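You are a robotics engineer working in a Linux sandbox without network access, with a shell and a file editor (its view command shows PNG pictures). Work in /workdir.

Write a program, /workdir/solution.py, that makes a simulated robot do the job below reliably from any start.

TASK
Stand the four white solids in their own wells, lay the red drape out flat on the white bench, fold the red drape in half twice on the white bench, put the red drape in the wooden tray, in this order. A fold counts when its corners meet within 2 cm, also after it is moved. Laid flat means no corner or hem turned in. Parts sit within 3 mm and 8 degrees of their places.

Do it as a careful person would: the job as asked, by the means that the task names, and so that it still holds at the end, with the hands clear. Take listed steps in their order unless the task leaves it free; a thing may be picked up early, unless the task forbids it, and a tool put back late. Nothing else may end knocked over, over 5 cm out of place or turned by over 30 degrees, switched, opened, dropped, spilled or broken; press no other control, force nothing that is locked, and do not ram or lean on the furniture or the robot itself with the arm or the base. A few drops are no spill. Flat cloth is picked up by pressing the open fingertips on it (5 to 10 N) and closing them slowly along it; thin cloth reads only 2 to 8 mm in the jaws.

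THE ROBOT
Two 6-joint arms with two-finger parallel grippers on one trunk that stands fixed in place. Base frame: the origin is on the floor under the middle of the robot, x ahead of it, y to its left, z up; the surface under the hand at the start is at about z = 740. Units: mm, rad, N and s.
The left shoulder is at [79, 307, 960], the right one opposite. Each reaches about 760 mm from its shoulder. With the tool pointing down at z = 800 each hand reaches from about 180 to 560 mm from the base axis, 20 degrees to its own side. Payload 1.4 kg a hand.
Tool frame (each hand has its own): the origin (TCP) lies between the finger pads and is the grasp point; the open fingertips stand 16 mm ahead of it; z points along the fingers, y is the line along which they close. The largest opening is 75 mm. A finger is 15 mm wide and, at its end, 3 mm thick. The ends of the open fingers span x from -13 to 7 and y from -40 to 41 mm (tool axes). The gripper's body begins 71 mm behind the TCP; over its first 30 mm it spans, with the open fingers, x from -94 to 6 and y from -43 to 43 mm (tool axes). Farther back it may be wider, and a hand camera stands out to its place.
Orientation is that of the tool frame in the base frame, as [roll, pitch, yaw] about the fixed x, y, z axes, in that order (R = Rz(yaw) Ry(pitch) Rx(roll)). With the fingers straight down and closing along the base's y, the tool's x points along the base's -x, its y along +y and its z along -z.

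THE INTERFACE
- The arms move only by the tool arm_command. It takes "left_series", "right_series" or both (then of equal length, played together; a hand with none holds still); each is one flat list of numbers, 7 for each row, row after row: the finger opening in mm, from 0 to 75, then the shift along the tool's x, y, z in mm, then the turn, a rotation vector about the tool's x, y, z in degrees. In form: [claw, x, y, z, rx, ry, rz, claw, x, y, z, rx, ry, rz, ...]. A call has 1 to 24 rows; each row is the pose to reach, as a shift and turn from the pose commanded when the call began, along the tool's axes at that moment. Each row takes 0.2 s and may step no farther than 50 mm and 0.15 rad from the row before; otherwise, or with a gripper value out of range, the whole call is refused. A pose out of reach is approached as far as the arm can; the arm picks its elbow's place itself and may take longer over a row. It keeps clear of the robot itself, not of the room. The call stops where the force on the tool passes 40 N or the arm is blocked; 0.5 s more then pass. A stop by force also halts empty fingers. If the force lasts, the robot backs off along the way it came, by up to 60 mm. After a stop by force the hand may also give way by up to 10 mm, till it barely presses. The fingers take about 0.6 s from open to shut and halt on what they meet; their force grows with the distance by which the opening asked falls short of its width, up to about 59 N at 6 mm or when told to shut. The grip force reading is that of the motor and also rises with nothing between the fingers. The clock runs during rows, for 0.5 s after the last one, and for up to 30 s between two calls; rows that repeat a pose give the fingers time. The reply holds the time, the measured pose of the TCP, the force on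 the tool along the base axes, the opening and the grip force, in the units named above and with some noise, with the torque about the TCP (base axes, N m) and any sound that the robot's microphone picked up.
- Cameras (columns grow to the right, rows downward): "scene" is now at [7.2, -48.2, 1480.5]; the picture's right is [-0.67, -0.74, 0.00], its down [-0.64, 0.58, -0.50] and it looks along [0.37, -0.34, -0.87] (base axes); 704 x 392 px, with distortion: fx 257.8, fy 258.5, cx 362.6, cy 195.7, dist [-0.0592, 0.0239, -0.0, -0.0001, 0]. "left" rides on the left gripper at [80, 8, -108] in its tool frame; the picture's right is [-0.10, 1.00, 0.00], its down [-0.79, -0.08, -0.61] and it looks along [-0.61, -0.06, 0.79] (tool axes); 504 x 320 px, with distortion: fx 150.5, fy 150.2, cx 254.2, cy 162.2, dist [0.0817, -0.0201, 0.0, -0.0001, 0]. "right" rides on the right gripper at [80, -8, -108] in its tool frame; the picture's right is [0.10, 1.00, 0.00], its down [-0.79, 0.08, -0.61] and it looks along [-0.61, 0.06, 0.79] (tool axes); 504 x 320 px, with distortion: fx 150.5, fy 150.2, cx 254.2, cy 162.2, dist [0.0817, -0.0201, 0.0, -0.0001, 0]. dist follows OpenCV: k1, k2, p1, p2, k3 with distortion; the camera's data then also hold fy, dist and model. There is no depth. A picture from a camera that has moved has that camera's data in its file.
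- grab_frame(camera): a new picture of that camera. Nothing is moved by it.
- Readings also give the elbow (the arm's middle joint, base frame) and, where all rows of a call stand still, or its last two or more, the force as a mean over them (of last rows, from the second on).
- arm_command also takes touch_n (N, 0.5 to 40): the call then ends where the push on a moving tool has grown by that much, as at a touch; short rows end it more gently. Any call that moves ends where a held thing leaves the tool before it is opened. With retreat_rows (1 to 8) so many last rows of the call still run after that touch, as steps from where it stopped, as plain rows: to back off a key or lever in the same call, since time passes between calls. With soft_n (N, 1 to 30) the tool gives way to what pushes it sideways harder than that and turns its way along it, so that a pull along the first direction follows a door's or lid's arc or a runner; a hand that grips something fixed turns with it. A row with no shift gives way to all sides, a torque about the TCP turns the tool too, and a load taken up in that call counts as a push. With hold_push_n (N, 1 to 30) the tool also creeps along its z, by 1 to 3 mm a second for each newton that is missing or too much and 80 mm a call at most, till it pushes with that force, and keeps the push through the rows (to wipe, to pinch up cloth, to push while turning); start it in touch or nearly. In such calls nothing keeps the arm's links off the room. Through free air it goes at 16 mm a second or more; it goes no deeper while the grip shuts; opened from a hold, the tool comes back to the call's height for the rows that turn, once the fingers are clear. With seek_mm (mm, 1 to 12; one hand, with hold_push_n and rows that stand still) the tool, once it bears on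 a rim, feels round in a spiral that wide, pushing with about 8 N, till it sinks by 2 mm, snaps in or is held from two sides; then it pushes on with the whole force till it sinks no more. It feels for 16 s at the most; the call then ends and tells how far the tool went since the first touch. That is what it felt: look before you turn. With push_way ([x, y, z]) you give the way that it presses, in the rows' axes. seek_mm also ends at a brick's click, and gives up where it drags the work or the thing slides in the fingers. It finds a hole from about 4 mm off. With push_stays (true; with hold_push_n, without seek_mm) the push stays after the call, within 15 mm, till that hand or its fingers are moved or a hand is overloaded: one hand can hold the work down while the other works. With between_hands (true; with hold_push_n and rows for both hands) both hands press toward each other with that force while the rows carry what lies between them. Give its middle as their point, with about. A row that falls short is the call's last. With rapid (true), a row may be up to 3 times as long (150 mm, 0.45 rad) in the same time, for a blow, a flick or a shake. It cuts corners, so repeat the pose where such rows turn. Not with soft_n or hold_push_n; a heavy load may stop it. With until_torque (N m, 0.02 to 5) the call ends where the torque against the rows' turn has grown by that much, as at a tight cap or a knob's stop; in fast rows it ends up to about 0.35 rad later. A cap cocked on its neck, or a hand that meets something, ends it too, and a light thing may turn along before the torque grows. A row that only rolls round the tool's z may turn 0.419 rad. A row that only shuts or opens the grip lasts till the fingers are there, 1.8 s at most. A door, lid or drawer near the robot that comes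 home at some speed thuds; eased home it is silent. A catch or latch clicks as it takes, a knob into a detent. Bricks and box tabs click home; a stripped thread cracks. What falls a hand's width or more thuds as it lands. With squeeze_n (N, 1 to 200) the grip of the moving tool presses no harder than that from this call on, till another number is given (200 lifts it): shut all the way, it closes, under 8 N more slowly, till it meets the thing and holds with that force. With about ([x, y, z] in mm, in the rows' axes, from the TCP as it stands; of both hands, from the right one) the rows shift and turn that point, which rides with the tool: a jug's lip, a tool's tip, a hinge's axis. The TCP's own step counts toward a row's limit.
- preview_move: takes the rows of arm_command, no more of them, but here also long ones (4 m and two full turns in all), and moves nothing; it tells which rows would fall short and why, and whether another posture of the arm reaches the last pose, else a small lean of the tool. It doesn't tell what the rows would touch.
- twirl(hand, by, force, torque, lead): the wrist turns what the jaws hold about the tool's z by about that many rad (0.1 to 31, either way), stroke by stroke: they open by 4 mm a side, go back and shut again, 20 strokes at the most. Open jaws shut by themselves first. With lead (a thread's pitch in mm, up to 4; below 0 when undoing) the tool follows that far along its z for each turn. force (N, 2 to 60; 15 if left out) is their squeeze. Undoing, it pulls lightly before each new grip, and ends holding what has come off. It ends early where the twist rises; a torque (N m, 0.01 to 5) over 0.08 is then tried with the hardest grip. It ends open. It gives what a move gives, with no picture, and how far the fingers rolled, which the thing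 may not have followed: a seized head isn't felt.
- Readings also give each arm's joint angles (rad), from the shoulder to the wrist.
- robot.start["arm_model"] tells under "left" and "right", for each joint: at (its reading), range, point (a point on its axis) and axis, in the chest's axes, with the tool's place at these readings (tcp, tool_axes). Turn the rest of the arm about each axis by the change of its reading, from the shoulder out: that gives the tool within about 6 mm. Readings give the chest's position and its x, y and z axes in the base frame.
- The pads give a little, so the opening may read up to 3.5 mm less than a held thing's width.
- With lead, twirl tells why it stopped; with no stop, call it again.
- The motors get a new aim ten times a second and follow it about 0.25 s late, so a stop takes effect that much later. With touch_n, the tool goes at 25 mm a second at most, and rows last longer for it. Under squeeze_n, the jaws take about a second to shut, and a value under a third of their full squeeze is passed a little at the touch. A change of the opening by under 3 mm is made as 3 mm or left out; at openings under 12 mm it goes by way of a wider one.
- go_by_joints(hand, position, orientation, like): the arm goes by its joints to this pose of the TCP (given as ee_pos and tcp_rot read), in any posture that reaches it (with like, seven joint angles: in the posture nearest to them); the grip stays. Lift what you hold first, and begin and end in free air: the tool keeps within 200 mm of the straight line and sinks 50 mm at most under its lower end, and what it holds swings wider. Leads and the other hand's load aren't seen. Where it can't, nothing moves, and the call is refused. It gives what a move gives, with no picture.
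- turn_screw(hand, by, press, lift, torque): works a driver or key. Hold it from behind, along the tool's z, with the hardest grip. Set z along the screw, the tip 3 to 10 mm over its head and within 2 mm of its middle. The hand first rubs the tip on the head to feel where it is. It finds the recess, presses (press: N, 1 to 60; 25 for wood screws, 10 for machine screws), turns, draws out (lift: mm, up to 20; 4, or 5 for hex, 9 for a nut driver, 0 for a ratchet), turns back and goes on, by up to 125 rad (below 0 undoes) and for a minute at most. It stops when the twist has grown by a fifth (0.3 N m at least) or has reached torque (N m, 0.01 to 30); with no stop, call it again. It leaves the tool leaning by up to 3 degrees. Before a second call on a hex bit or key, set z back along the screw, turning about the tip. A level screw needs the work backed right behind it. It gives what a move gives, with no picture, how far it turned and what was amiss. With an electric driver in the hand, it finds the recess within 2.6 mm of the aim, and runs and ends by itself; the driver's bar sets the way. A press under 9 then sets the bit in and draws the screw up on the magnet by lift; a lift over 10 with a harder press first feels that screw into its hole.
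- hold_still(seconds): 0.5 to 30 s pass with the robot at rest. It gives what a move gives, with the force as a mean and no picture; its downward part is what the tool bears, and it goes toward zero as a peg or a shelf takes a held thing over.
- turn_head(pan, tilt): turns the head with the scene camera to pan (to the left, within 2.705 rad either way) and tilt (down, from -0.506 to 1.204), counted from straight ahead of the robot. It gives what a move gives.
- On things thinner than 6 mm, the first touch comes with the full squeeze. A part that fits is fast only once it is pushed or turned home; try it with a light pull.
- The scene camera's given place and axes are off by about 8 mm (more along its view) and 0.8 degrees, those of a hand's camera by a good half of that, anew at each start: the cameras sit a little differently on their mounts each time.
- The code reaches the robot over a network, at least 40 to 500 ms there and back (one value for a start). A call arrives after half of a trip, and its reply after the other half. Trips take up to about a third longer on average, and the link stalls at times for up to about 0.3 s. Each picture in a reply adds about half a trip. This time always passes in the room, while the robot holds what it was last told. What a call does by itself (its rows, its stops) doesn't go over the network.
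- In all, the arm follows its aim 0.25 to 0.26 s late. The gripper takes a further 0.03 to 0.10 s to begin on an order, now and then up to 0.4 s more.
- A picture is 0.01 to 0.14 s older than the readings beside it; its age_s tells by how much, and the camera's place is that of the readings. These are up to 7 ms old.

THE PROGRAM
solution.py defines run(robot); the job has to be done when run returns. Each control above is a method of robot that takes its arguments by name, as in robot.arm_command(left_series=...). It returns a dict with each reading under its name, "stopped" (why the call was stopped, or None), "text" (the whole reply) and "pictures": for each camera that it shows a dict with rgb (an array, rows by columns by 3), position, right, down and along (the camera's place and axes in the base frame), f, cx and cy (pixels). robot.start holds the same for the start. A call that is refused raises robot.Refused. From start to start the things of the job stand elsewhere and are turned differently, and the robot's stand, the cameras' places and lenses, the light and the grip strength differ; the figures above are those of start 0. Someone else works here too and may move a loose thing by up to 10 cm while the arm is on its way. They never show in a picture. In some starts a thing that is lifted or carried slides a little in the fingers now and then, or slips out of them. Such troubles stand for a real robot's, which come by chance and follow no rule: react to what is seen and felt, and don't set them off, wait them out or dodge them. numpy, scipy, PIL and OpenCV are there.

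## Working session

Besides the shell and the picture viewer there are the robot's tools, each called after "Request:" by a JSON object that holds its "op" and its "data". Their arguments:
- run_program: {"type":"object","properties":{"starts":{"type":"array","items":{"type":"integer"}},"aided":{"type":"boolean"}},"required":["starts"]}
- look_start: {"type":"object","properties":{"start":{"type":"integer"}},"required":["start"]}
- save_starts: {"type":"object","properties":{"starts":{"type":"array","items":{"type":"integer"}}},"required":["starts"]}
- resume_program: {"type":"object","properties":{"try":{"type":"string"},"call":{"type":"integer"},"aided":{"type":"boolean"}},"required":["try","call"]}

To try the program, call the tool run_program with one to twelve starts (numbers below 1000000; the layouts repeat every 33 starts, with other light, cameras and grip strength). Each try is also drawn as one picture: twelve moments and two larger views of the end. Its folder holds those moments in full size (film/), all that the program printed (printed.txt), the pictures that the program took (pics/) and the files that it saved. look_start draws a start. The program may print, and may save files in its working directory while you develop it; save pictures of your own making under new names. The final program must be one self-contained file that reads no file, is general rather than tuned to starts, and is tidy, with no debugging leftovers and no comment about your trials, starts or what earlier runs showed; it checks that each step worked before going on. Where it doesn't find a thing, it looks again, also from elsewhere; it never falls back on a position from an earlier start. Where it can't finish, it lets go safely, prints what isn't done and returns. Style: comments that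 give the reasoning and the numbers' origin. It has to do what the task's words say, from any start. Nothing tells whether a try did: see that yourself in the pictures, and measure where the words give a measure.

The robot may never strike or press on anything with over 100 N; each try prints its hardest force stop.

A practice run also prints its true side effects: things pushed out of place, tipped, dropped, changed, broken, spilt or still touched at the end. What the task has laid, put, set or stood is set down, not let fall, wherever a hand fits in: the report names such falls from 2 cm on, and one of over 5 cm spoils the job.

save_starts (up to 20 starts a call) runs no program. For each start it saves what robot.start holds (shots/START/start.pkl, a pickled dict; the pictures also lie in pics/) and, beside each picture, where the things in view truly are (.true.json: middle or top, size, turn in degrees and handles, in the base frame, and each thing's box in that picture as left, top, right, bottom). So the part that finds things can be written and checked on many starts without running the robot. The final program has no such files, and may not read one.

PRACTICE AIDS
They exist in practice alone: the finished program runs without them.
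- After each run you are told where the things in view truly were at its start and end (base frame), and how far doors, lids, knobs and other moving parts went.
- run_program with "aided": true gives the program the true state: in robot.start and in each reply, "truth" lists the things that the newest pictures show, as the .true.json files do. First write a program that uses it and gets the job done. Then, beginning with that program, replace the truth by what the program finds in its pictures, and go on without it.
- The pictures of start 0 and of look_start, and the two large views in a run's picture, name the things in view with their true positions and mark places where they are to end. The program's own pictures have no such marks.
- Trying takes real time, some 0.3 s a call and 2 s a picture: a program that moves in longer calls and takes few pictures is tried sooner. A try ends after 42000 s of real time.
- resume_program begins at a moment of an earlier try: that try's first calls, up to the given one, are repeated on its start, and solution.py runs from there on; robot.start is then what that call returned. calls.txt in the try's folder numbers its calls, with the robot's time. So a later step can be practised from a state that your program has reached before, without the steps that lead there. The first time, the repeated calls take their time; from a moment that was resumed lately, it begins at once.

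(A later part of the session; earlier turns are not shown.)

```bash
cd /workdir && cat src/00_head.py src/75_hands.py
```

```text
"""Seat four solids in their wells, then spread, fold and stow a drape."""
import copy
import itertools
import re

import cv2
import numpy as np
from scipy.optimize import least_squares
from scipy.spatial.distance import cdist
from scipy.spatial.transform import Rotation

BENCH_Z = 740.0
UP = np.array([0.0, 0.0, 1.0])


class Failed(Exception):
    """A step could not be done; the text says why."""


class Stopped(Failed):
    """A move ended before its last row."""


class Moved(Failed):
    """A thing is not where it was seen, or was not gripped; nothing is spoilt yet."""


def rx(a):
    c, s = np.cos(a), np.sin(a)
    return np.array([[1, 0, 0], [0, c, -s], [0, s, c]])


def ry(a):
    c, s = np.cos(a), np.sin(a)
    return np.array([[c, 0, s], [0, 1, 0], [-s, 0, c]])


def rz(a):
    c, s = np.cos(a), np.sin(a)
    return np.array([[c, -s, 0], [s, c, 0], [0, 0, 1]])


def turn_matrix(vector):
    return cv2.Rodrigues(np.asarray(vector, float))[0]


def turn_vector(matrix):
    return cv2.Rodrigues(np.asarray(matrix, float))[0].ravel()


def norm(v):
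    return np.linalg.norm(v, axis=-1)


def unit(v):
    v = np.asarray(v, float)
    return v / np.maximum(norm(v), 1e-9)[..., None]


def heading(v):
    return np.arctan2(v[1], v[0])


def level(angle):
    """The level unit vector with that heading."""
    return np.array([np.cos(angle), np.sin(angle), 0.0])


def wrap(angle, period=2 * np.pi):
    return (angle + period / 2) % period - period / 2


def at_height(p, z):
    return np.array([p[0], p[1], z], float)


def first(items):
    return items[0]
# -------------------------------------------------------- handling the drape

FINGERTIP = np.array([0.0, 0.0, TIP])
TIP_HALF = 7.0  # half the length of a fingertip's end
PRESS = 7.0  # N
FIRM = 10.0  # N; with less, the wrist's friction can keep one of two open fingers off the cloth
LIGHT = 4.0  # N; this gathers only the top layer
EMPTY = 0.6  # shut fingers read 0 mm, with one layer between them 1.4 mm or more


class Pinch:
    """Where the two fingertips come down: the inner one on the cloth, where it stays, and the
    outer one on the bench beside it, from where it shoves the edge against the other."""

    span = 58.0
    tipped = 0.033  # rad; the outer finger stands 2 mm lower, so that no edge gets under it
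    drift = 0.5     # the share of the span by which the hand moves as it shuts
    rise = 0.0      # the height of the point midway between the fingertips

    def __init__(self, inner, way, merit=0.0, span=None):
        self.inner, self.way, self.merit, self.span = at_height(inner, BENCH_Z), way, merit, span or self.span
        self.p, self.outer = self.inner - self.span / 2 * way, self.inner - self.span * way
        self.yaw = heading(way) + np.pi / 2


class Pleat(Pinch):
    """A pinch with both fingertips on the cloth.

    The cloth keeps the crease of a pinch, so that an edge stays turned in after it.
    A pleat, though, can be drawn flat again by the fingers that made it.
    """

    span, tipped = 56.0, 0.0
    drift = 0.35   # a hand that is ahead of its fingers rocks onto the inner one
    margin = 16.0  # from the hems to the outer fingertip, which may land 8 mm off
    depth = span + margin


class CornerPleat(Pleat):
    """A short pleat, for a corner that juts out of a heap by little."""

    span, margin = 48.0, 10.0


class DiagonalPleat(Pleat):
    """A pleat across a corner; two of them are opened by pulling the corners apart."""

    span, margin = 58.0, 28.0


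class Toe(DiagonalPleat):
    """The fingers of such a pleat when it is open again; only the outer one bears on the cloth."""

    tipped, drift = 0.12, 0.0
    rise = DiagonalPleat.span / 2 * np.sin(tipped)


class MiddlePleat(Pleat):
    """A pleat that both fingers gather alike, so that its ridge forms midway."""

    span, drift = 50.0, 0.0


class Scoop(Pinch):
    """Slanted fingers, of which the outer one slides under an edge that stands up, 2 mm over the bench."""

    span, tipped = 40.0, 0.55
    rise = 2 + span / 2 * np.sin(tipped)


class Dab(Pinch):
    """Shut fingertips that only press on the cloth."""

    span, tipped = 0.0, 0.0


class Spread(Dab):
    """Open fingertips that only press on the cloth."""

    span = 74.0


def dabs(place, way):
    """Ways to press shut fingertips on a place."""
    return [Dab(place, rz(turn) @ way) for turn in np.arange(4) * np.pi / 4]


def diagonal_pleat(corner, hems, kind=DiagonalPleat):
    """A pleat whose crest cuts a corner off, given the ways of the two hems from there."""
    way = unit(hems[0] + hems[1])
    return kind(corner + (kind.margin + kind.span) * way, way)


def hem_ways(left, right):
    """The ways of the two hems from either end of a third, as seen from outside the cloth."""
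    along = unit(right - left)
    return [(way, np.cross(UP, along)) for way in (along, -along)]


def middle_pleats(left, right, margins=(Pleat.margin, Pleat.margin), kind=MiddlePleat):
    """Pleats at both ends of a line along which the drape is to be lifted."""
    along = unit(right - left)
    away = np.cross(UP, along)
    return [kind(end + margin * way + kind.span / 2 * away, away)
            for end, way, margin in zip((left, right), (along, -along), margins)]


def tip_pinches(point, hems, across):
    """Ways to pinch a tip of the cloth; it hangs best from fingers that close across the lifted edge."""
    middle = unit(hems[0] + hems[1])
    # From here on the cloth is wide enough for a fingertip that is a few millimetres off.
    base = point + min(14 / norm(np.cross(middle, hems[0])), 30) * middle
    ways = [rz(np.radians(skew)) @ middle for skew in range(-45, 46, 15)]
    return [Pinch(base + 30 * way, way, 0.2 * way @ across) for way in ways]


def corner_pleats(point, hems, across, deeper=0.0):
    """Ways to pleat a true corner, so far from its tip that the cloth's weight opens the crease again."""
    lifted, side = sorted(hems, key=lambda hem: hem @ across)
    outer = point + Pleat.margin * lifted + CornerPleat.margin * side
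    return [CornerPleat(outer + (deeper + CornerPleat.span) * way, way, way @ side - 0.6)
            for way in (unit(side + share * lifted) for share in (0.0, 0.25, 0.55, 1.0))]


class Grip:
    """A way for an arm to stand on a pinch."""

    def __init__(self, arm, pinch, yaw, lean):
        self.arm, self.pinch, self.yaw, self.lean = arm, pinch, yaw, lean
        self.R = turn_matrix(pinch.tipped * np.cross(pinch.way, UP)) @ tool_turn(yaw, lean)
        self.facing = np.sign(self.R[:, 1] @ pinch.way)  # which of the fingers is the inner one
        self.merit = pinch.merit - 0.3 * lean ** 2
        self.q = arm.joints(*self.pose())

    def turns_into(self, other):
        """Whether the hand gets from this grip to another with the same finger inside, by the short way round."""
        return (self.arm, self.facing) == (other.arm, other.facing) and abs(self.yaw - other.yaw) < 2.2

    def pose(self, height=0.0, shut=False):
        """The tool's pose with the lowest corners of its fingertips so high over the bench."""
        lowest = FINGERTIP - [TIP_HALF * np.clip(8 * self.R[2, 0], -1, 1), 0, 0]
        middle = self.pinch.p + shut * self.pinch.drift * self.pinch.span * self.pinch.way - self.R @ FINGERTIP
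        return at_height(middle, BENCH_Z + self.pinch.rise + height - self.R[2] @ lowest), self.R


def resampled(points, count):
    """So many points at even steps along a broken line, its first point left out."""
    return spread_over(points, count, np.cumsum(np.append(0, norm(np.diff(points, axis=0)) + 1e-6)))


def give_way(wishes, tilts, obstacles=()):
    """Tilt hands about their fingertips ({arm: (place, turn)}) no more than reach, obstacles and each other demand.

    The search begins at tilts, a rotation vector for each hand. Gives the new
    tilts, the joint angles by hand, and by how much the worst margin falls short.
    """
    def poses(x):
        turns = [turn_matrix(tilt) @ R for tilt, (_, R) in zip(x.reshape(-1, 3), wishes.values())]
        return {arm: (tip - R @ FINGERTIP, R) for R, (arm, (tip, _)) in zip(turns, wishes.items())}

    def joints(x):
        return {arm.hand: arm.joints(*pose) for arm, pose in poses(x).items()}

    def lacks(x):
        margins = [arm.leeways(*pose) - 0.1 for arm, pose in poses(x).items()]
        for p, R in poses(x).values():
            balls = OPEN_HAND[BEHIND_FINGERS]
            margins += [[(thing.gap(p + balls[:, :3] @ R.T) - balls[:, 3] - 12).min() / 100] for thing in obstacles]
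        if len(wishes) == 2:
            margins.append([(arms_gap(**joints(x)) - ARMS_APART) / 150])
        return np.maximum(-np.concatenate(margins), 0)

    def residuals(x):
        # A twist about the vertical wrinkles the cloth more than a tilt does.
        return np.concatenate([x * np.tile([1, 1, 1.5], len(wishes)), 0.7 * (x - tilts), 15 * lacks(x)])

    if tilts.any() or lacks(tilts).any():
        tilts = least_squares(lambda x: residuals(x - 1), tilts + 1, diff_step=2e-3, ftol=1e-2, xtol=1e-3,
                              x_scale=0.1, max_nfev=25).x.round(3) - 1
    return tilts, joints(tilts), lacks(tilts).max()


def tilted(toward, degrees):
    """The turn that takes the top of an upright hand that way."""
    return turn_matrix(np.radians(degrees) * np.cross(UP, toward))


def openings(grips):
    return {grip.arm: grip.pinch.span for grip in grips}


def fingertips(pose):
    return pose[0] + pose[1] @ FINGERTIP


class Hands:
    """Pinching, carrying and releasing cloth."""

    def __init__(self, cell):
        self.cell = cell
        self.held = {}     # the grip of each arm that holds cloth
        self.bearing = {}  # the turn that is wished for its hand
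        self.tilt = {}     # and how that has given way

    def obstacles(self, tray):
        """What the hands must keep clear of; of the tray, only its walls."""
        walls = [TRAY_WALL.at(tray.place(136 * level(side)), tray.R @ rz(side)) for side in np.arange(4) * np.pi / 2]
        return walls + [thing for thing in self.cell.obstacles(but=SHEET) if thing is not self.cell.tray]

    def grips(self, arm, pinches, tray=None):
        """The grips of an arm on any of the pinches that are within its reach, the best first."""
        grips, obstacles, balls = [], self.obstacles(tray or self.cell.tray), hand_balls(pinches[0].span)
        balls = balls[balls[:, 2] < 0]  # the fingertips are meant to touch the bench
        pinches = [pinch for pinch in pinches if min(
            thing.gap(np.linspace(pinch.outer, pinch.inner, 4) + 6 * UP).min() for thing in obstacles) > 15]
        for pinch, flip in itertools.product(pinches, (0, np.pi)):
            azimuth = heading(pinch.p - arm.shoulder)
            for lean in LEANS:
                grip = Grip(arm, pinch, azimuth + wrap(pinch.yaw + flip - azimuth), lean)
                ease = self.cell.ease(arm, *grip.pose(), balls, obstacles)
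                grip.merit += min(ease, 0.45) - 0.03 * abs(grip.yaw - azimuth)
                grips += [grip] * bool(ease > 0.05)
        return sorted(grips, key=lambda grip: -grip.merit)

    def pair(self, for_left, for_right, suits=bool, tray=None):
        """The best grips of both hands, on their choices of pinches, that keep the arms apart, or None."""
        lefts = list(filter(suits, self.grips(self.cell.left, for_left, tray)))
        pairs = itertools.product(lefts, lefts and filter(suits, self.grips(self.cell.right, for_right, tray)))
        for pair in sorted(pairs, key=lambda pair: -pair[0].merit - pair[1].merit)[:8000]:
            if (arms_gap(pair[0].q, pair[1].q) > ARMS_APART
                    and arms_gap(*(grip.arm.joints(*grip.pose(LIFT)) for grip in pair)) > ARMS_APART):
                return pair
        return None

    def toes(self, ends):
        """The fingers on the ends of a hem that has been set down."""
        return [[diagonal_pleat(end, hems, Toe)] for end, hems in zip(ends, hem_ways(*ends))]

    def hem_pair(self, pleats, goals):
        """Grips on the ends of a hem with which it can be set down again at goals, or None."""
        landings = [grip for arm, toes in zip(self.cell.arms, self.toes(goals)) for grip in self.grips(arm, toes)]
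        return self.pair(*zip(pleats), lambda grip: any(grip.turns_into(landing) for landing in landings))

    def hover(self, grips):
        self.cell.travel_all({grip.arm: grip.pose(LIFT) for grip in grips}, claw=openings(grips), rest=0)
        self.cell.play({grip.arm: grip.arm.line(*grip.pose(40), 20) for grip in grips})

    def approach(self, grips, outline):
        """Bring the hands over their pinches, and see that the drape still lies as in outline."""
        cell = self.cell
        self.hover(grips)
        views = [cell.look(grip.arm) for grip in grips]
        shares = [outline.agreement(view, grip.pinch.p) for grip, view in zip(grips, views)]
        for grip, view in zip(grips, views): show(view, [], "over" + grip.arm.hand[0], [outline.points[::3], [grip.pinch.inner, grip.pinch.outer]], 1)  # dev
        for grip, share in zip(grips, shares): print("   agreement %.2f" % share, grip.arm.hand, grip.pinch.inner[:2], np.degrees([grip.yaw, grip.lean]).round(), "%.2f" % grip.merit, type(grip.pinch).__name__)  # dev
        if min(shares) < 0.75:
            # Glare can hide the cloth's colour from a hand's camera, so the head has the last word.
            view = cell.glance()
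            if min(outline.agreement(view, grip.pinch.p) for grip in grips) < 0.88:
                raise Moved("the drape no longer lies where it was seen")
            self.hover(grips)

    def press(self, grips, force, within=np.inf):
        """Set the fingertips down, within so many mm along the line on which they close, and press them on.

        Under the push the cloth goes along with them, so it is the first touch that counts.
        """
        cell, arms = self.cell, [grip.arm for grip in grips]
        cell.play({grip.arm: grip.arm.line(*grip.pose(30), 20, rows=3) for grip in grips}, claw=openings(grips))
        cell.settle(arms, tries=2)
        # A push that begins in the air would swing the soft hand aside.
        cell.play({grip.arm: grip.arm.line(*grip.pose(-1), 5) for grip in grips}, rest=1)
        if any(arm.pose[0][2] > arm.goal[0][2] + 18 for arm in arms):
            raise Moved("a finger has landed on something")
        print("   touch", *[arm.pose[0] - arm.goal[0] for arm in arms])  # dev
        for _ in range(4):
            misses = {grip: (grip.pinch.p - fingertips(grip.arm.pose)) @ grip.pinch.way for grip in grips}
            if within < 99: print("   misses", np.array(list(misses.values())))  # dev
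            aims = {grip.arm: grip.arm.goal[0] + 0.7 * miss * grip.pinch.way
                    for grip, miss in misses.items() if abs(miss) > within}
            if not aims:
                break
            cell.play({arm: arm.line(arm.goal[0] + 8 * UP, rows=2) + [arm.joints(aim + 20 * UP, arm.goal[1])] * 2
                       for arm, aim in aims.items()}, rest=0)
            cell.play({arm: arm.line(aim, step=5) for arm, aim in aims.items()}, rest=1)
        cell.play({arm: arm.line(arm.goal[0] + UP, rows=3) for arm in arms}, push=-force * UP)
        for grip in grips:
            self.bearing[grip.arm], self.tilt[grip.arm] = grip.R, np.zeros(3)

    def pinch(self, grips, force):
        """Press the open fingertips down, close them slowly and lift them a little.

        It takes the force only to start the pleat; at the end it would draw in more cloth than was meant.
        """
        cell, arms = self.cell, [grip.arm for grip in grips]
        self.press(grips, force)
        for arm in arms: print("   pressed", arm.hand, arm.pose[0] - arm.goal[0], arm.force)  # dev
        self.held.update({grip.arm: grip for grip in grips})
        cell.play({grip.arm: grip.arm.line(*grip.pose(shut=True), rows=10) for grip in grips},
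                  push=-0.65 * force * UP, claw=0.0)
        for arm in arms: print("   shut", arm.hand, arm.pose[0] - arm.goal[0], arm.force)  # dev
        cell.play({grip.arm: grip.arm.line(*grip.pose(15, shut=True), 7) for grip in grips})
        print("   widths", [arm.width for arm in arms], "call", SPY[0].calls)  # dev

    def scoop(self, grips, far):
        """Set the fingers down, advance them so far and shut them."""
        cell, arms = self.cell, [grip.arm for grip in grips]
        cell.play({grip.arm: grip.arm.line(*grip.pose(25), 20, rows=2) for grip in grips}, claw=openings(grips))
        cell.settle(arms, tries=2)
        cell.play({grip.arm: grip.arm.line(*grip.pose(), 6) for grip in grips}, rest=0)
        cell.play({grip.arm: grip.arm.line(grip.arm.goal[0] + far * grip.pinch.way, step=6) for grip in grips})
        print("   scoop", *[g.arm.pose[0] - g.arm.goal[0] for g in grips]); trace(cell, "under", look=cell.right)  # dev
        cell.stay(arms, 6, claw=0.0)
        for grip in grips:
            self.held[grip.arm], self.bearing[grip.arm], self.tilt[grip.arm] = grip, grip.R, np.zeros(3)
        if any(arm.width < EMPTY for arm in arms):
            raise Moved("the fingers got no cloth")

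    def course(self, ways, vectors, step):
        """Joint rows that take the fingertips along broken lines ({arm: points}) while the hands turn by rotation vectors.

        Cloth doesn't mind a twist, so the hands give way as far as the arms need it. Also gives
        how they have given way in the end, and by how much each row falls short of its margins.
        """
        lines = [[fingertips(arm.goal), *points] for arm, points in ways.items()]
        count = int(max(*150 * norm(list(vectors.values())),
                        *(norm(np.diff(line, axis=0)).sum() for line in lines)) / step) + 1
        tilts, rows, lacks = np.concatenate([self.tilt[arm] for arm in ways]), [], []
        for t, *places in zip(np.arange(1, count + 1) / count, *(resampled(line, count) for line in lines)):
            near = [thing for thing in self.cell.obstacles(but=SHEET) if thing.gap(np.array(places)).min() < 180]
            tilts, joints, lack = give_way({arm: (p, turn_matrix(t * vectors[arm]) @ self.bearing[arm])
                                            for arm, p in zip(ways, places)}, tilts, near)
            rows.append(joints)
            lacks.append(lack)
        return rows, tilts.reshape(-1, 3), lacks

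    def carry(self, ways, turn=np.eye(3), step=25.0, **options):
        """Take the fingertips along broken lines while the hands turn by a matrix, or by one each."""
        vectors = {arm: turn_vector(turn[arm] if isinstance(turn, dict) else turn) for arm in ways}
        rows, tilts, lacks = self.course(ways, vectors, step)
        if max(lacks) > 0.02 or abs(tilts).max() > 0.5: print("   lack %.2f" % max(lacks), np.degrees(tilts).round().ravel())  # dev
        if max(lacks) > 0.2:
            raise Failed("the hands cannot carry the drape that way")
        for arm, tilt in zip(ways, tilts):
            self.tilt[arm], self.bearing[arm] = tilt, turn_matrix(vectors[arm]) @ self.bearing[arm]
        self.cell.play({arm: [row[arm.hand] for row in rows] for arm in ways}, **options)
        if any(arm.claw == 0 and arm.width < EMPTY for arm in self.held):
            raise Failed("the drape has slipped from the fingers")

    def can_hold(self, ways):
        """Whether the hands, borne as they are, get along these ways with ease."""
        _, tilts, lacks = self.course(ways, {arm: np.zeros(3) for arm in ways}, 25.0)
        return max(lacks) < 0.03 and norm(tilts).max() < 1.4

    def slide_plan(self, start, end, turn):
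        """The best grips at both ends of a slide, during which the hand turns."""
        plans = []
        for arm, way in itertools.product(self.cell.arms, np.arange(4) * np.pi / 4):
            ends = [self.grips(arm, [Spread(p + Spread.span / 2 * level(yaw), level(yaw))])
                    for p, yaw in ((start, way), (end, way + turn))]
            plans += [(a.merit + b.merit, a, b) for a, b in itertools.product(*ends) if abs(b.yaw - a.yaw - turn) < 1]
        if not plans:
            raise Failed("no hand can slide the folded drape there")
        return max(plans, key=first)[1:]

    def slide(self, outline, start, end, turn):
        """Press two spread fingertips on the folded drape and take it along the bench."""
        start, end = self.slide_plan(start, end, turn)
        self.approach([start], outline)
        self.press([start], 4)
        count = int(max(norm(end.pinch.p - start.pinch.p) / 12, abs(end.yaw - start.yaw) / 0.08)) + 2
        knots = spread_over([(grip.yaw, grip.lean, *grip.pinch.p) for grip in (start, end)], count)
        rows = [Grip(start.arm, Dab(p, level(yaw + np.pi / 2)), yaw, lean).q for yaw, lean, *p in knots]
        self.cell.play({start.arm: rows}, push=-3 * UP)
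        print("   slid", start.arm.pose[0] - start.arm.goal[0], start.arm.force, np.degrees(turn_vector(start.arm.pose[1] @ start.arm.goal[1].T)))  # dev
        self.cell.move(start.arm, start.arm.goal[0] + LIFT * UP, step=12, rest=0)

    @property
    def span(self):
        """How far the fingertips of the two hands are apart."""
        return norm(fingertips(self.cell.left.pose) - fingertips(self.cell.right.pose))

    def raise_both(self, height, rest=2):
        self.carry({arm: [fingertips(arm.goal) + height * UP] for arm in self.cell.arms}, step=16, rest=rest)

    def draw(self, outline, spots, middle, turn):
        """Press on two spots of the drape and slide them along the bench, till their middle is elsewhere and they have turned."""
        start, arms = spots.mean(0), self.cell.arms
        grips = self.pair(*(dabs(spot, unit(spot - start)) for spot in spots))
        if not grips:
            raise Failed("the hands cannot both reach the drape")
        self.approach(grips, outline)
        self.press(grips, 3)
        # The hands part a little, lest they push up a ridge.
        self.carry({arm: [at_height(start + t * (middle - start), BENCH_Z + 2) + rz(t * turn) @ (arm_of + 4 * t * unit(arm_of))
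                          for t in np.linspace(0, 1, 9)[1:]] for arm, arm_of in zip(arms, spots - start)},
                   rz(turn), step=12, push=-2 * UP)
        self.raise_both(LIFT)

    def smooth(self, left, right, inward):
        """Stroke two corners outward, which topples one that stands up, press them flat and pull their hem taut.

        The pull goes along the threads; across them it would ruck the cloth up.
        """
        cell, along = self.cell, unit(left - right)
        outward = dict(zip(cell.arms, (along, -along)))
        ways = [unit(inward - way) for way in outward.values()]
        grips = self.pair(*(dabs(corner + 14 * way, along) for corner, way in zip((left, right), ways)))
        if not grips:
            return
        self.hover(grips)
        cell.play({grip.arm: grip.arm.line(grip.pose(25)[0] + 50 * way, step=15) for grip, way in zip(grips, ways)}, rest=0)
        cell.play({grip.arm: grip.arm.line(grip.pose(8)[0] + 45 * way, step=6) for grip, way in zip(grips, ways)})
        cell.settle(cell.arms, tries=1)
        print("   skim", *[arm.pose[0] - arm.goal[0] for arm in cell.arms])  # dev
        cell.play({grip.arm: grip.arm.line(*grip.pose(7), 9) for grip in grips}, rest=1)
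        cell.play({grip.arm: grip.arm.line(*grip.pose(), rows=3) for grip in grips}, push=-6 * UP)
        was = self.span  # dev
        cell.play({arm: arm.line(arm.goal[0] + 12 * way, rows=5) for arm, way in outward.items()},
                  push={arm: 6.0 * (0.5 * way - UP) for arm, way in outward.items()})
        print("   pulled %.0f" % (self.span - was), *[(arm.pose[0] - arm.goal[0]) for arm in cell.arms])  # dev
        self.ease_off(outward)

    def ease_off(self, outward):
        """End a pull ({arm: its way}) and rise; hands that rose while pulling would snatch the cloth along."""
        self.cell.play({arm: arm.line(arm.goal[0] - 4 * way, rows=2) for arm, way in outward.items()}, push=-3 * UP, rest=0)
        self.cell.play({arm: arm.line(arm.goal[0] + LIFT * UP, step=15) for arm in outward}, rest=0)

    def abreast(self, frame, span, *stations):
        """Ways for both hands, span apart, through stations (x, z) of a frame."""
        return {arm: [frame.place(np.array([x, side * span / 2, z])) for x, z in stations]
                for arm, side in zip(self.cell.arms, (1, -1))}

    def landing(self, ends):
        """The grips in which the hands that hold a hem leave its ends at these places."""
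        grips = self.pair(*self.toes(ends), lambda grip: self.held[grip.arm].turns_into(grip))
        if not grips:
            raise Failed("the hem cannot be set down there")
        return grips

    def turns_to(self, bearings):
        return {arm: R @ self.bearing[arm].T for arm, R in bearings.items()}

    def set_down(self, grips, span):
        """Bring the pleated corners down from the far side, press on their flaps and draw them apart.

        The fingers land pointing outward while they close in a little, which splays the flaps out.
        """
        cell, inner = self.cell, np.array([grip.pinch.inner for grip in grips])
        along = unit(inner[0] - inner[1])
        frame = SHEET.at(inner.mean(0), rz(heading(along) - np.pi / 2))
        splayed = {grip.arm: tilted(grip.pinch.way, 35) @ grip.R for grip in grips}
        self.carry(self.abreast(frame, span, (62, 52)), self.turns_to(splayed), step=20, rest=0)
        self.carry(self.abreast(frame, span, (42, 34)), step=12, rest=0)
        self.carry(self.abreast(frame, span - 20, (40, 8)), step=8, rest=0)
        self.held, outward = {}, dict(zip(cell.arms, (along, -along)))
        pushes = {grip.arm: -PRESS * (UP + 0.4 * grip.pinch.way) for grip in grips}

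        def slide(apart, station, **options):
            places = self.abreast(frame, apart, station)
            return {grip.arm: grip.arm.line(places[grip.arm][0] - grip.R @ FINGERTIP, grip.R, **options) for grip in grips}

        cell.play(slide(span - 20, (36, -1), step=25))
        cell.stay(cell.arms, 2, push=-PRESS * UP, rest=0)
        trace(cell, "set", frame, False)  # dev
        cell.play(slide(span, (0, -1), step=9), push=pushes, rest=0)
        cell.play(slide(span + 14, (-20, Toe.rise - 1), rows=9), Toe.span, pushes, rest=0)
        trace(cell, "opened", frame, False)  # dev
        was = norm(cell.left.pose[0] - cell.right.pose[0])  # dev
        cell.play({arm: arm.line(arm.goal[0] + 8 * way, rows=3) for arm, way in outward.items()},
                  push={arm: PRESS * (0.5 * way - UP) for arm, way in outward.items()})
        print("   tauten %.0f" % (norm(cell.left.pose[0] - cell.right.pose[0]) - was), *[(arm.pose[0] - arm.goal[0], arm.force) for arm in cell.arms])  # dev
        self.ease_off(outward)

    def release(self, toward, opening=50.0, comb=()):
        """Open toward one side only, so that the finger that bears on the cloth doesn't drag it, and rise.

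        The pinched hem stands up between the fingers and would topple back. To comb it flat,
        the fingertips first pass points that are given from where they are, with heights over the bench.
        """
        opened, ways, middle = {}, {}, np.mean([arm.goal[0] for arm in self.held], 0)
        for arm in self.held:
            p, R = arm.goal
            out = opening / 2 * R[:, 1] * np.sign(R[:, 1] @ (toward + 0.5 * unit(p - middle)))
            opened[arm] = [fingertips(arm.goal) + out + 2 * max(0.0, -out[2]) * UP]
            foot = at_height(opened[arm][0], BENCH_Z + abs(out[2]) + TIP_HALF * abs(R[2, 0]))
            ways[arm] = opened[arm] + [foot + point for point in comb]
        self.carry(opened, step=6, claw=opening)
        self.carry({arm: way + [way[-1] + LIFT * UP] for arm, way in ways.items()}, step=10 if len(comb) else 20)
        self.held = {}

    def give_up(self, site):
        """After a mishap: lower what is still held onto the site, and get the hands clear."""
        cell = self.cell
        self.held = {arm: grip for arm, grip in self.held.items() if arm.claw == 0 and arm.width > EMPTY}
        idle = [arm for arm in cell.arms if arm not in self.held]
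        try:
            if idle:
                cell.let_go(idle, Pinch.span)
                cell.park(idle)
            if self.held:
                tips = {arm: fingertips(arm.goal) for arm in self.held}
                middle = np.mean(list(tips.values()), 0)
                # Cloth that hangs is drawn out over the site; cloth that lies is left there.
                way = [at_height(middle, BENCH_Z + 20)]
                if middle[2] > CLEAR_Z:
                    way = site.place(np.array([[-60, 0, middle[2] - BENCH_Z], [130, 0, 20]]))
                self.carry({arm: tip - middle + np.array(way) for arm, tip in tips.items()}, step=20)
                self.release(site.R[:, 0])
        except Failed as trouble:
            print(f"Letting go where the hands are: {trouble}.")
            for arm in cell.arms:
                arm.claw = Pinch.span
            cell.back_off(cell.arms)
            self.held = {}

    def stretch(self, most):
        """Draw the hands apart till the cloth between them is taut; gives their distance."""
        left, right = arms = self.cell.arms
        while True:
            ends = [fingertips(arm.goal) for arm in arms]
            asked, span = norm(ends[0] - ends[1]), self.span
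            if asked - span > 18 or asked > most:
                print("   stretch %.0f %.0f" % (asked, span))  # dev
                return span
            out = 10 * unit(ends[0] - ends[1])
            self.carry({left: [ends[0] + out], right: [ends[1] - out]})
```

```bash
cd /workdir && cat src/80_spread.py src/88_stow.py src/90_job.py
```

```text
# ------------------------------------------------------- spreading the drape

LAYS = 26     # in all; most heaps lie flat after two to five
BLUNT = 11.0  # blur alone rounds a corner off by up to so much
CORNER = 0.3  # from this cornerness on, a tip is taken for one of the drape's own corners
HANG = DRAPE - 28          # how much of the drape hangs from a pinched edge
PLEATED_HANG = DRAPE - 48  # and from a pleated hem
DEEP = 120.0  # so much cloth beyond a grip weighs enough to open its crease in the next lay
DRAWN_BY = 25.0  # how far inside its hems the drape is pressed when it is slid


def near_hem(sheet):
    """The left and the right end of the side of a prism that faces the robot."""
    return sheet.place(sheet.corners[1:3])


def is_spread(quad):
    """Whether all four hems lie out, whatever the corners look like."""
    return quad.outline.area > 0.82 * DRAPE ** 2 and abs(quad.lengths - DRAPE).max() < 50 and quad.waves.max() < 35


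def is_unrolled(quad):
    """Whether no hem is turned in; that would take two or three of the cloth's 17 mm kinks off a side."""
    return is_spread(quad) and (DRAPE - quad.lengths).max() < 24


def flaw(quad):
    """How far the drape is from flat; above 1, a ridge or a corner would spoil the folds.

    Slack along the sides hides where their middle is. The other two hems can be pulled taut.
    """
    slack, diagonals = DRAPE - quad.lengths, norm(quad.corners[:2] - quad.corners[2:])
    return max(*slack / [16, 30, 16, 30], np.ptp(diagonals) / 30, quad.blunt.max() / BLUNT, quad.waves.max() / 12)


class Edge:
    """A stretch of the outline, anticlockwise from one tip to another."""

    def __init__(self, outline, a, b):
        self.tips, self.span, way = (a, b), norm(b.p - a.p), unit(b.p - a.p)
        self.across = np.cross(UP, way)
        points = outline.run(a.index, (b.index - a.index) % len(outline.points) * OUTLINE_STEP)
        self.share = len(points) / len(outline.points)
        self.bulge, self.hollow = ((a.p - points) @ self.across).max(), ((points - a.p) @ self.across).max()

    @property
    def likeness(self):
        """How much it looks like a whole hem, from 0 to about 1."""
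        straight = 1 / (1 + (self.bulge / 20) ** 2 + (self.hollow / 40) ** 2)
        return np.prod([tip.cornerness + 0.2 for tip in self.tips]) * straight * (1 - abs(1 - self.span / DRAPE)) ** 2

    @property
    def is_hem(self):
        """A hem that is rolled in is shorter than this, and a fold between two corners bulges."""
        return (-45 < self.span - DRAPE < 13 and self.bulge < 22 and self.hollow < 15
                and max(tip.cornerness for tip in self.tips) > CORNER)


class Spreading:
    """The second step: from a heap to a flat square.

    Two tips of the outline are lifted, pulled apart and drawn over the bench, till a whole
    hem trails out. Then the drape is lifted by that hem and laid again.
    """

    def __init__(self, hands):
        self.cell, self.hands, self.site = hands.cell, hands, None
        self.lays = 0        # how many have been begun
        self.by_hem = 0      # how often on end it has been laid by a hem
        self.last_held = []  # where the hands let go
        self.missed = []     # where they have got no hold since then
        self.folded = False  # whether folds that went wrong are to be undone

    def look(self):
        view, site = self.cell.glance(), self.site
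        self.site = clear_site(self.cell, site)
        quad = Quad(Outline(view if self.site is site else self.cell.glance()), self.site.yaw)
        drape("spread"); keep(self.cell, site=(self.site.p, self.site.R), by_hem=self.by_hem); show(quad.outline.view, [], "spread", [quad.outline.points])  # dev
        if is_spread(quad): print("   flaw %.2f" % flaw(quad), norm(quad.corners[:2] - quad.corners[2:])); sides("spread")  # dev
        return quad

    def run(self):
        tolerance = 1.0
        while True:
            try:
                quad = self.look()
                if is_unrolled(quad):
                    for side, ends in (3, [0, 3]), (1, [1, 2]):
                        self.hands.smooth(*quad.corners[ends], -quad.out[side])
                    quad = self.look()
                    if is_spread(quad) and flaw(quad) < tolerance:
                        return
                    # The head's camera may see it a little small, however well it lies.
                    tolerance = min(1.4, tolerance + 0.1)
                self.folded &= quad.outline.area < 0.54 * DRAPE ** 2 and np.median(quad.waves) < 12
                self.lay_anew(quad)
            except Failed as trouble:
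                print(f"Taking the drape anew: {trouble}.")
                self.hands.give_up(self.site)
            self.lays += 1
            if self.lays >= LAYS:
                raise Failed("the drape would not lie flat")

    def lay_anew(self, quad):
        grips, turn, by_hem = self.choose(quad)
        self.missed += [grip.pinch.inner for grip in grips]
        if type(grips[0].pinch) is Dab:
            self.hands.draw(quad.outline, np.array([grip.pinch.p for grip in grips]),
                            self.landing().mean(0) + DRAWN_BY * self.site.R[:, 0], turn)
            return
        self.take(grips, quad.outline)
        self.by_hem = by_hem * (self.by_hem + 1)
        if by_hem:
            self.lay_by_hem()
        elif len(grips) == 2:
            self.lay(turn)
        else:
            self.trail(*grips)
        self.missed = []
        self.last_held = [at_height(fingertips(grip.arm.goal), BENCH_Z) for grip in grips] * (len(grips) == 2)

    def landing(self):
        """Where the ends of a hem are set down: on the site's near side, or as little beyond as both hands need."""
        places = (near_hem(self.site) + shift * self.site.R[:, 0] for shift in range(0, 61, 10))
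        return next((ends for ends in places if self.hands.pair(*self.hands.toes(ends))), near_hem(self.site))

    def promise(self, tip):
        """A factor that makes a tip the less worth trying, the more often it has been tried in vain."""
        return 0.3 ** sum(norm(tip.p - p) < 60 for p in self.missed)

    def edges(self, outline):
        """Edges with their merits, the one that is likeliest to be a hem first."""
        edges = []
        for a, b in itertools.permutations(outline.tips(), 2):
            edge = Edge(outline, a, b)
            merit = edge.likeness * self.promise(a) * self.promise(b) * self.cell.chance.uniform(0.7, 1)
            # The same grips would only give the same shape again.
            if self.last_held and cdist([a.p, b.p], self.last_held).min(1).max() < 70:
                merit *= 0.1 + 0.5 * a.cornerness * b.cornerness
            edges += [(merit, edge)] * bool(edge.span > 170 and edge.share < 0.55)
        return sorted(edges, key=first, reverse=True)

    def turn(self, left, right):
        """The turn that lines two places up with the site."""
        return wrap(self.site.yaw + np.pi / 2 - heading(left - right))

    def tip_grips(self, left, right, across):
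        return self.hands.pair(*((corner_pleats if CORNER < tip.cornerness or self.folded else tip_pinches)(
            tip.p, tip.hems, across) for tip in (left, right)))

    def heap_grips(self, outline):
        """Grips on a heap's front; a gathered square keeps its hems round the outside, so that is about one hem."""
        back, leftward = self.cell.bench.R.T[:2]
        left = outline.end(leftward - back)
        for forward in 0.35, 0.8, 1.6:
            right = outline.end(-leftward - forward * back)
            pinches = [pinch for pinch in tip_pinches(right.p, (back, leftward), 2 * back) if outline.lack(pinch.inner) < -10]
            if pinches:
                yield self.hands.pair(corner_pleats(left.p, left.hems, back, 12.0), pinches), self.turn(left.p, right.p), False

    def choose(self, quad):
        """The grips for the next lay, the turn that lines them up with the site, and whether they hold a hem."""
        for grips, turn, by_hem in self.choices(quad):
            if grips and abs(turn) < 1.9:
                return grips, turn, by_hem
        raise Failed("no part of the drape is within reach")

    def hem_choices(self, ends, tips):
        """Grips on a hem, or if that lies too far off, those by which it is first slid nearer."""
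        hands, ways, landing, turn = self.hands, hem_ways(*ends), self.landing(), self.turn(*ends)
        yield hands.hem_pair([diagonal_pleat(*end) for end in zip(tips, ways)], landing), turn, True
        if abs(turn) < 0.7 and norm(ends - landing).max() > 40:
            yield hands.pair(*(dabs(tip + DRAWN_BY * sum(hems), hems[0]) for tip, hems in zip(tips, ways))), turn, False

    def choices(self, quad):
        hands, outline, edges = self.hands, quad.outline, self.edges(quad.outline)[:12]
        if outline.area < 0.38 * DRAPE ** 2 and len(self.missed) < 4 and not self.last_held:
            yield from self.heap_grips(outline)
        if is_spread(quad) and len(self.missed) < 6:
            near = quad.corners[1:3]
            # A lay by the hem takes out slack and brushes out the far hem, but leaves the held one rolled in.
            if self.by_hem < 1 + is_unrolled(quad) and quad.blunt[slice(4) if self.by_hem else slice(1, 3)].max() < BLUNT:
                yield from self.hem_choices(near, near + np.maximum(quad.blunt[1:3, None], 0) * unit(quad.p - near))
            # So the drape is turned over, which brings the far hem near and brushes it on its other face.
            yield hands.pair(*zip(middle_pleats(*near + DEEP * unit(quad.corners[[0, 3]] - near)))), self.turn(*near), False
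        if not self.by_hem and not self.folded:
            for tips in (edge.tips for _, edge in edges if edge.is_hem and self.promise(edge.tips[0]) > 0.05):
                yield from self.hem_choices(*[np.array([tip.p for tip in tips])] * 2)
        best = 0.0, None, 0.0
        for merit, edge in edges:
            for left, right in itertools.permutations(edge.tips):
                turn = self.turn(left.p, right.p)
                grips = merit > best[0] and abs(turn) < 1.9 and self.tip_grips(left, right, edge.across)
                if grips:
                    # Fingers that close along the lifted edge curl the hems beside it.
                    share = np.prod([0.3 + 0.7 * (grip.pinch.way @ edge.across) ** 4 for grip in grips])
                    print("  pair %.3f %.2f" % (merit, share), [(t.p[:2].round().tolist(), round(float(t.cornerness), 2), is_corner(t.p)) for t in (left, right)])  # dev
                    best = max(best, (merit * share * (1 - 0.15 * turn ** 2), grips, turn), key=first)
        yield *best[1:], False
        for tip in sorted(outline.tips(), reverse=True,
                          key=lambda tip: self.promise(tip) * (tip.cornerness + self.cell.chance.uniform(0, 0.5))):
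            yield hands.grips(self.cell.nearest_arm(tip.p), tip_pinches(tip.p, tip.hems, np.zeros(3)))[:1], 0.0, False

    def take(self, grips, outline):
        """Pinch; a hand that gets nothing tries again farther in, as a raised tip looks farther out than it is."""
        hands = self.hands
        hands.approach(grips, outline)
        force = LIGHT if self.folded else FIRM
        hands.pinch(grips, force)
        for grip in grips:
            if grip.arm.width < EMPTY:
                deeper = type(grip.pinch)(grip.pinch.inner + 15 * grip.pinch.way, grip.pinch.way)
                hands.pinch([Grip(grip.arm, deeper, grip.yaw, grip.lean)], force + 2)
                if grip.arm.width < EMPTY:
                    raise Moved("the fingers got no cloth")

    def hang(self):
        """How far the drape hangs down from the fingers, as the head sees it."""
        view, drops = self.cell.look(), np.arange(0, HANG + 10, 8)
        left, right = (fingertips(arm.pose) for arm in self.cell.arms)
        spots = left + np.outer(np.linspace(-0.2, 1.2, 21), right - left) - drops[:, None, None] * UP
        show(view, [], "hang", [spots.reshape(-1, 3)[::3]], 1)  # dev
        return drops[sample(np.uint8(view.red), view.project(spots)).any(1)].max(initial=210)

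    def lay(self, turn):
        """Lift the drape clear, pull it taut and draw it away over the bench, so that its free corners come to lie near."""
        hands, site = self.hands, self.site
        hands.raise_both(120, rest=0)
        hands.carry(hands.abreast(site, hands.span, (-40, HANG + 45)), rz(turn), step=35)
        span = hands.stretch(560)
        # The head misjudges the hang by up to 45 mm, and a hem that touches the bench on the way in is tucked under on the way out.
        top = min(self.hang() + 45, HANG + 10)
        hands.carry(hands.abreast(site, span, (-170, top + 25), (-190, top)), rest=4)
        print("   hangs", top); trace(self.cell, "hangs", site, False)  # dev
        # The way begins shallow and is longer than the drape, so that the bench brushes the hem out.
        span = min(span, DRAPE)
        end = self.farthest(span, 40, np.arange(min(top - 90, 250), 120, -20))
        hands.carry(hands.abreast(site, span, (-30, top - 85), (end - 15, 45), (end, 25)), step=28)
        hands.release(site.R[:, 0])

    def lay_by_hem(self):
        """The same toward the robot, so that it lands with the same face up and the pleats can be opened again."""
        hands, site = self.hands, self.site
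        grips = hands.landing(self.landing())
        # The cloth hangs flat from fingers that close square to it and point along its diagonals.
        hanging = {grip.arm: tilted(side * site.R[:, 1], 45) @ rz(side * np.pi / 4) @ grip.R
                   for grip, side in zip(grips, (1, -1))}
        hands.raise_both(120, rest=0)
        hands.carry(hands.abreast(site, hands.span, (40, PLEATED_HANG + 45)), hands.turns_to(hanging), step=35)
        span = hands.stretch(520)
        # The longer the way back, the tauter the drape lands.
        x = self.farthest(span, PLEATED_HANG + 22, np.arange(310, 200, -20))
        hands.carry(hands.abreast(site, span, (x, PLEATED_HANG + 22), (x, PLEATED_HANG)), rest=4)
        trace(self.cell, "hang", site, False)  # dev
        hands.set_down(grips, span)

    def farthest(self, span, height, stations):
        """The first of some stations on the site's axis over which the drape can be held, else the last."""
        cell, site = self.cell, self.site
        for x in stations[:-1]:
            sheet = site.at(site.place((x - HALF) * level(0)))
            corners = sheet.place(sheet.corners)
            # A hem hangs some 15 mm narrower on either side than it lies.
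            room = min(cell.edge_gap(corners).min() + 25, cell.wall_gap(corners, 0) + 5, room_round(sheet, [cell.holder]) + 5)
            if (x < HALF or room > 0) and self.hands.can_hold(self.hands.abreast(site, span, (x, height))):
                print("   farthest", x, "of", stations[0])  # dev
                return x
        print("   farthest", stations[-1], "of", stations[0])  # dev
        return stations[-1]

    def trail(self, grip):
        """With one hand, string the drape out across the site, where both hands get at it."""
        side = -SIDE[grip.arm.hand]
        way = self.site.place(np.array([[0, -60 * side, HANG], [0, 170 * side, 20]]))
        self.hands.carry({grip.arm: [fingertips(grip.arm.goal) + 200 * UP, *way]}, step=20)
        self.hands.release(side * self.site.R[:, 1])
# --------------------------------------------------------- stowing the drape

BERTH = TRAY.across / 2 + 60 + HALF / 2  # from the tray's middle to the packet's; the slanted fingers need the 60 mm
TRAY_FLOOR = 5.0
OVER_RIM = 48.0  # the tray's rim is 28 mm high
DRAWN_TO = -66.0  # where the fingertips end on the tray's axis, when the packet is in its middle
SCOOPED = 30.0  # how far the lower fingers slide, from 17 mm before the packet's outline


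def lip_grips(hands, ends, kind=Scoop, tray=None):
    """Grips on the two pleats by which the last fold was made, given the fold's ends; they still stand up as lips."""
    return hands.pair(*zip(middle_pleats(*ends, (Pleat.margin, MARGIN), kind)), tray=tray)


class Stowing:
    """The last step: both hands draw the packet by its last fold over the tray's rim.

    Hung up, it would fall apart, and drawn by one hand, its top layer creeps. The hands only work
    side by side toward the robot, so the packet is slid away and the tray is shifted in front of it.
    """

    def __init__(self, hands, yaw):
        self.cell, self.hands, self.yaw = hands.cell, hands, yaw

    def quad(self, yaw):
        quad = Quad(Outline(self.cell.glance()), yaw)
        self.yaw = heading(quad.middles[3] - quad.middles[1])
        return quad

    def faced(self, tray, yaw):
        """The tray's frame on the bench, with the axis that is nearest to yaw as its x."""
        return tray.at(at_height(tray.p, BENCH_Z), rz(yaw + wrap(tray.yaw - yaw, np.pi / 2)))

    def is_workable(self, frame, tray):
        """Whether both hands get at the packet before a tray that stands so, and at the tray's near side."""
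        stations = (BERTH - HALF / 2 + 12, 20, Scoop), (BERTH - HALF / 2 - 4, -20, Scoop), (DRAWN_TO + 10, 0, MiddlePleat)
        return all(lip_grips(self.hands, frame.place(np.array([[x, y + HALF / 2, 0], [x, y - HALF / 2, 0]])), kind, tray)
                   for x, y, kind in stations)

    def plan(self, start):
        """Where the tray and the holder are to stand, and where the packet is to lie."""
        cell, plans = self.cell, []
        for x, y, yaw in itertools.product(range(315, 391, 15), range(-400, 101, 25), np.radians(range(-20, 31, 5))):
            turn = wrap(yaw - cell.tray.yaw, np.pi / 2)
            tray = cell.tray.at([x, y, cell.tray.p[2]], rz(turn) @ cell.tray.R)
            packet = PACKET.at(at_height(tray.p + BERTH * level(yaw), BENCH_Z), rz(yaw))
            reach = norm((near_hem(packet) - [arm.shoulder for arm in cell.arms])[:, :2]).max()
            cost = ((norm(tray.p - cell.tray.p) + norm(packet.p - start.p)) / 150 + abs(turn) / 0.5
                    + crowding(cell, packet, tray) + 3 * pinched(x - 310, 25) + 3 * pinched(LAY_REACH - reach, 70))
            plans += [(cost, tray, packet)] * bool(cost < np.inf)
        for _, tray, packet in sorted(plans, key=first):
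            way = [packet.at(packet.p + t * (start.p - packet.p), rz(packet.yaw + t * (start.yaw - packet.yaw)))
                   for t in (0.0, 0.25, 0.5, 0.75)]
            cell.heap = cell.heap.at(at_height(packet.p, cell.heap.p[2]), packet.R)  # by the time the tray moves
            if (all(room_round(thing, way) > 10 for thing in (cell.tray, cell.board))
                    and cell.edge_gap(packet.place(packet.corners)).min() > 10 and can_slide(cell, cell.tray, tray)
                    and self.is_workable(self.faced(tray, packet.yaw), tray) and cell.shift_plan(cell.tray, tray)[0] > 0):
                holder = nearest_place(cell, cell.holder, 120,
                                       lambda goal: room_round(goal, way) > ROOM / (1 + 2 * (goal is cell.holder)))
                if holder:
                    print("   berth", tray.p[:2], packet.p[:2], round(np.degrees(packet.yaw)), (holder.p - cell.holder.p)[:2])  # dev
                    return tray, holder, packet
        raise Failed("there is no room to draw the drape into the tray")

    def line_up(self, quad):
        cell, (tray, holder, packet) = self.cell, self.plan(PACKET.at(quad.p, rz(self.yaw)))
        cell.shift(cell.holder, holder)
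        if norm(packet.p - quad.p) > 15 or abs(packet.yaw - self.yaw) > 0.1:
            self.hands.slide(quad.outline, quad.p, packet.p, packet.yaw - self.yaw)
            quad = self.quad(packet.yaw)
        if norm(packet.p - quad.p) < 30 and abs(packet.yaw - self.yaw) < 0.2:
            cell.shift(cell.tray, tray.at(tray.p + (quad.p - packet.p) * [1, 1, 0]))

    def pull(self, quad, frame):
        cell, hands = self.cell, self.hands
        grips = lip_grips(hands, quad.corners[1:3])
        if not grips:
            raise Failed("the folded drape is out of reach")
        hands.approach(grips, quad.outline)
        trace(cell, "over", frame, False)  # dev
        hands.scoop(grips, SCOOPED)
        trace(cell, "clasped", frame, cell.right)  # dev
        span, axis = norm(grips[0].pinch.p - grips[1].pinch.p), frame.R[:, 0]
        hands.carry({grip.arm: [grip.pinch.p + 5 * axis + 20 * UP, grip.pinch.p - 8 * axis + 38 * UP] for grip in grips}, step=10, rest=0)
        trace(cell, "lifted", frame, False)  # dev
        hands.carry(hands.abreast(frame, span, (140, OVER_RIM), (DRAWN_TO + 40, OVER_RIM - 6), (DRAWN_TO, TRAY_FLOOR + 20)),
                    rz(frame.yaw - self.yaw), step=14)
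        trace(cell, "drawn", frame, False)  # dev
        self.yaw = frame.yaw
        hands.release(-axis, 26, [-14 * axis + 18 * UP])

    def run(self):
        cell = self.cell
        for _ in range(8):
            quad = self.quad(self.yaw)
            frame = self.faced(cell.tray, self.yaw)
            beyond = abs((quad.outline.points - frame.p) @ frame.R)[:, :2].max()
            ahead, aside, _ = (quad.p - frame.p) @ frame.R
            show(quad.outline.view, [cell.tray], "stow"); trace(cell, "stow", frame, False); print("   beyond %.0f ahead %.0f aside %.0f turn %.2f" % (beyond, ahead - BERTH, aside, self.yaw - frame.yaw)); keep(cell, site=(SHEET.p, SHEET.R), yaw=self.yaw)  # dev
            if beyond < 138:
                return check_fold(quad, HALF, 18.0)
            if -15 < ahead - BERTH < 25 and abs(aside) < 25 and abs(self.yaw - frame.yaw) < 0.2:
                self.pull(quad, frame)
            else:
                self.line_up(quad)
        raise Failed("the drape would not lie within the tray")
# -------------------------------------------------------------------- the job

STEPS = ["stand the solids in their wells", "lay the drape out flat", "fold the drape twice",
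         "put the drape in the tray"]
ATTEMPTS = 5


class Job:
    """The steps in their order, each begun again when it goes wrong."""

    def __init__(self, robot):
        self.cell = Cell(robot)
        self.hands = Hands(self.cell)
        self.seating, self.spreading = Seating(self.cell), Spreading(self.hands)
        self.done = 0  # how many of the steps

    def persist(self, step):
        """Run a step, and again as long as it fails before it has disturbed the drape."""
        for _ in range(3):
            try:
                return step()
            except Moved as trouble:
                print(f"Looking again: {trouble}.")
                self.hands.give_up(self.spreading.site)
        raise Failed("the drape could not be gripped")

    def drape(self):
        for _ in range(ATTEMPTS):
            self.done = 1
            self.spreading.run()
            try:
                self.done, folding = 2, Folding(self.hands, self.spreading.site)
                sides("flat")  # dev
                self.persist(folding.first)
                stowing = Stowing(self.hands, self.persist(folding.second))
                self.done = 3
                self.persist(stowing.run)
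                self.done = 4
                sides("end"); again(self)  # dev
                return
            except Failed as trouble:
                print(f"Laying the drape out again: {trouble}.")
                self.hands.give_up(self.spreading.site)
                self.spreading.folded, self.spreading.by_hem = True, 0
        raise Failed("the drape did not come out right in any attempt")

    def work(self):
        self.cell.survey()
        self.seating.run()
        print("SEATED call", SPY[0].calls, "real %.0f" % (time.time() - T0)); keep(self.cell)  # dev
        self.drape()

    def free_hands(self):
        """After a step has been given up: let go of what is still held, and stand clear."""
        if any(arm.claw == 0 for arm in self.cell.arms):
            self.hands.give_up(self.spreading.site)
        self.cell.park(self.cell.arms)

    def put_back(self, thing):
        """Slide the tray or the holder back to where it stood, or up to 25 mm short of it if that is easier."""
        cell, home = self.cell, self.cell.homes.get(thing and thing.name)
        if not home:
            return
        cell.glance()
        for short in 25, 10, 0:
            print("   from home", thing.name, (thing.p - home.p)[:2], round(np.degrees(wrap(thing.yaw - home.yaw))))  # dev
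            if norm(thing.p - home.p) < 36 and abs(wrap(thing.yaw - home.yaw)) < 0.35:
                break
            goals = [home] + [home.at(home.p + short * level(way)) for way in np.arange(8) * np.pi / 4]
            cell.shift(thing, max(goals, key=lambda goal: min(cell.shift_plan(thing, goal)[0], 0.4)
                                  - 0.05 * (goal is not home) + can_slide(cell, thing, goal)))
            if thing is cell.holder and self.done:
                self.seating.finish()

    def run(self):
        cell = self.cell
        for part in (self.work, self.free_hands, lambda: self.put_back(cell.tray),
                     lambda: self.put_back(cell.holder), self.free_hands):
            try:
                part()
            except (Failed, cell.robot.Refused) as trouble:
                print(f"Giving this up: {trouble}.")
                print(traceback.format_exc())  # dev
        print("Not done: " + "; ".join(STEPS[self.done:]) + "." if self.done < len(STEPS) else "All steps are done.")


def run(robot):
    Job(robot).run()
```

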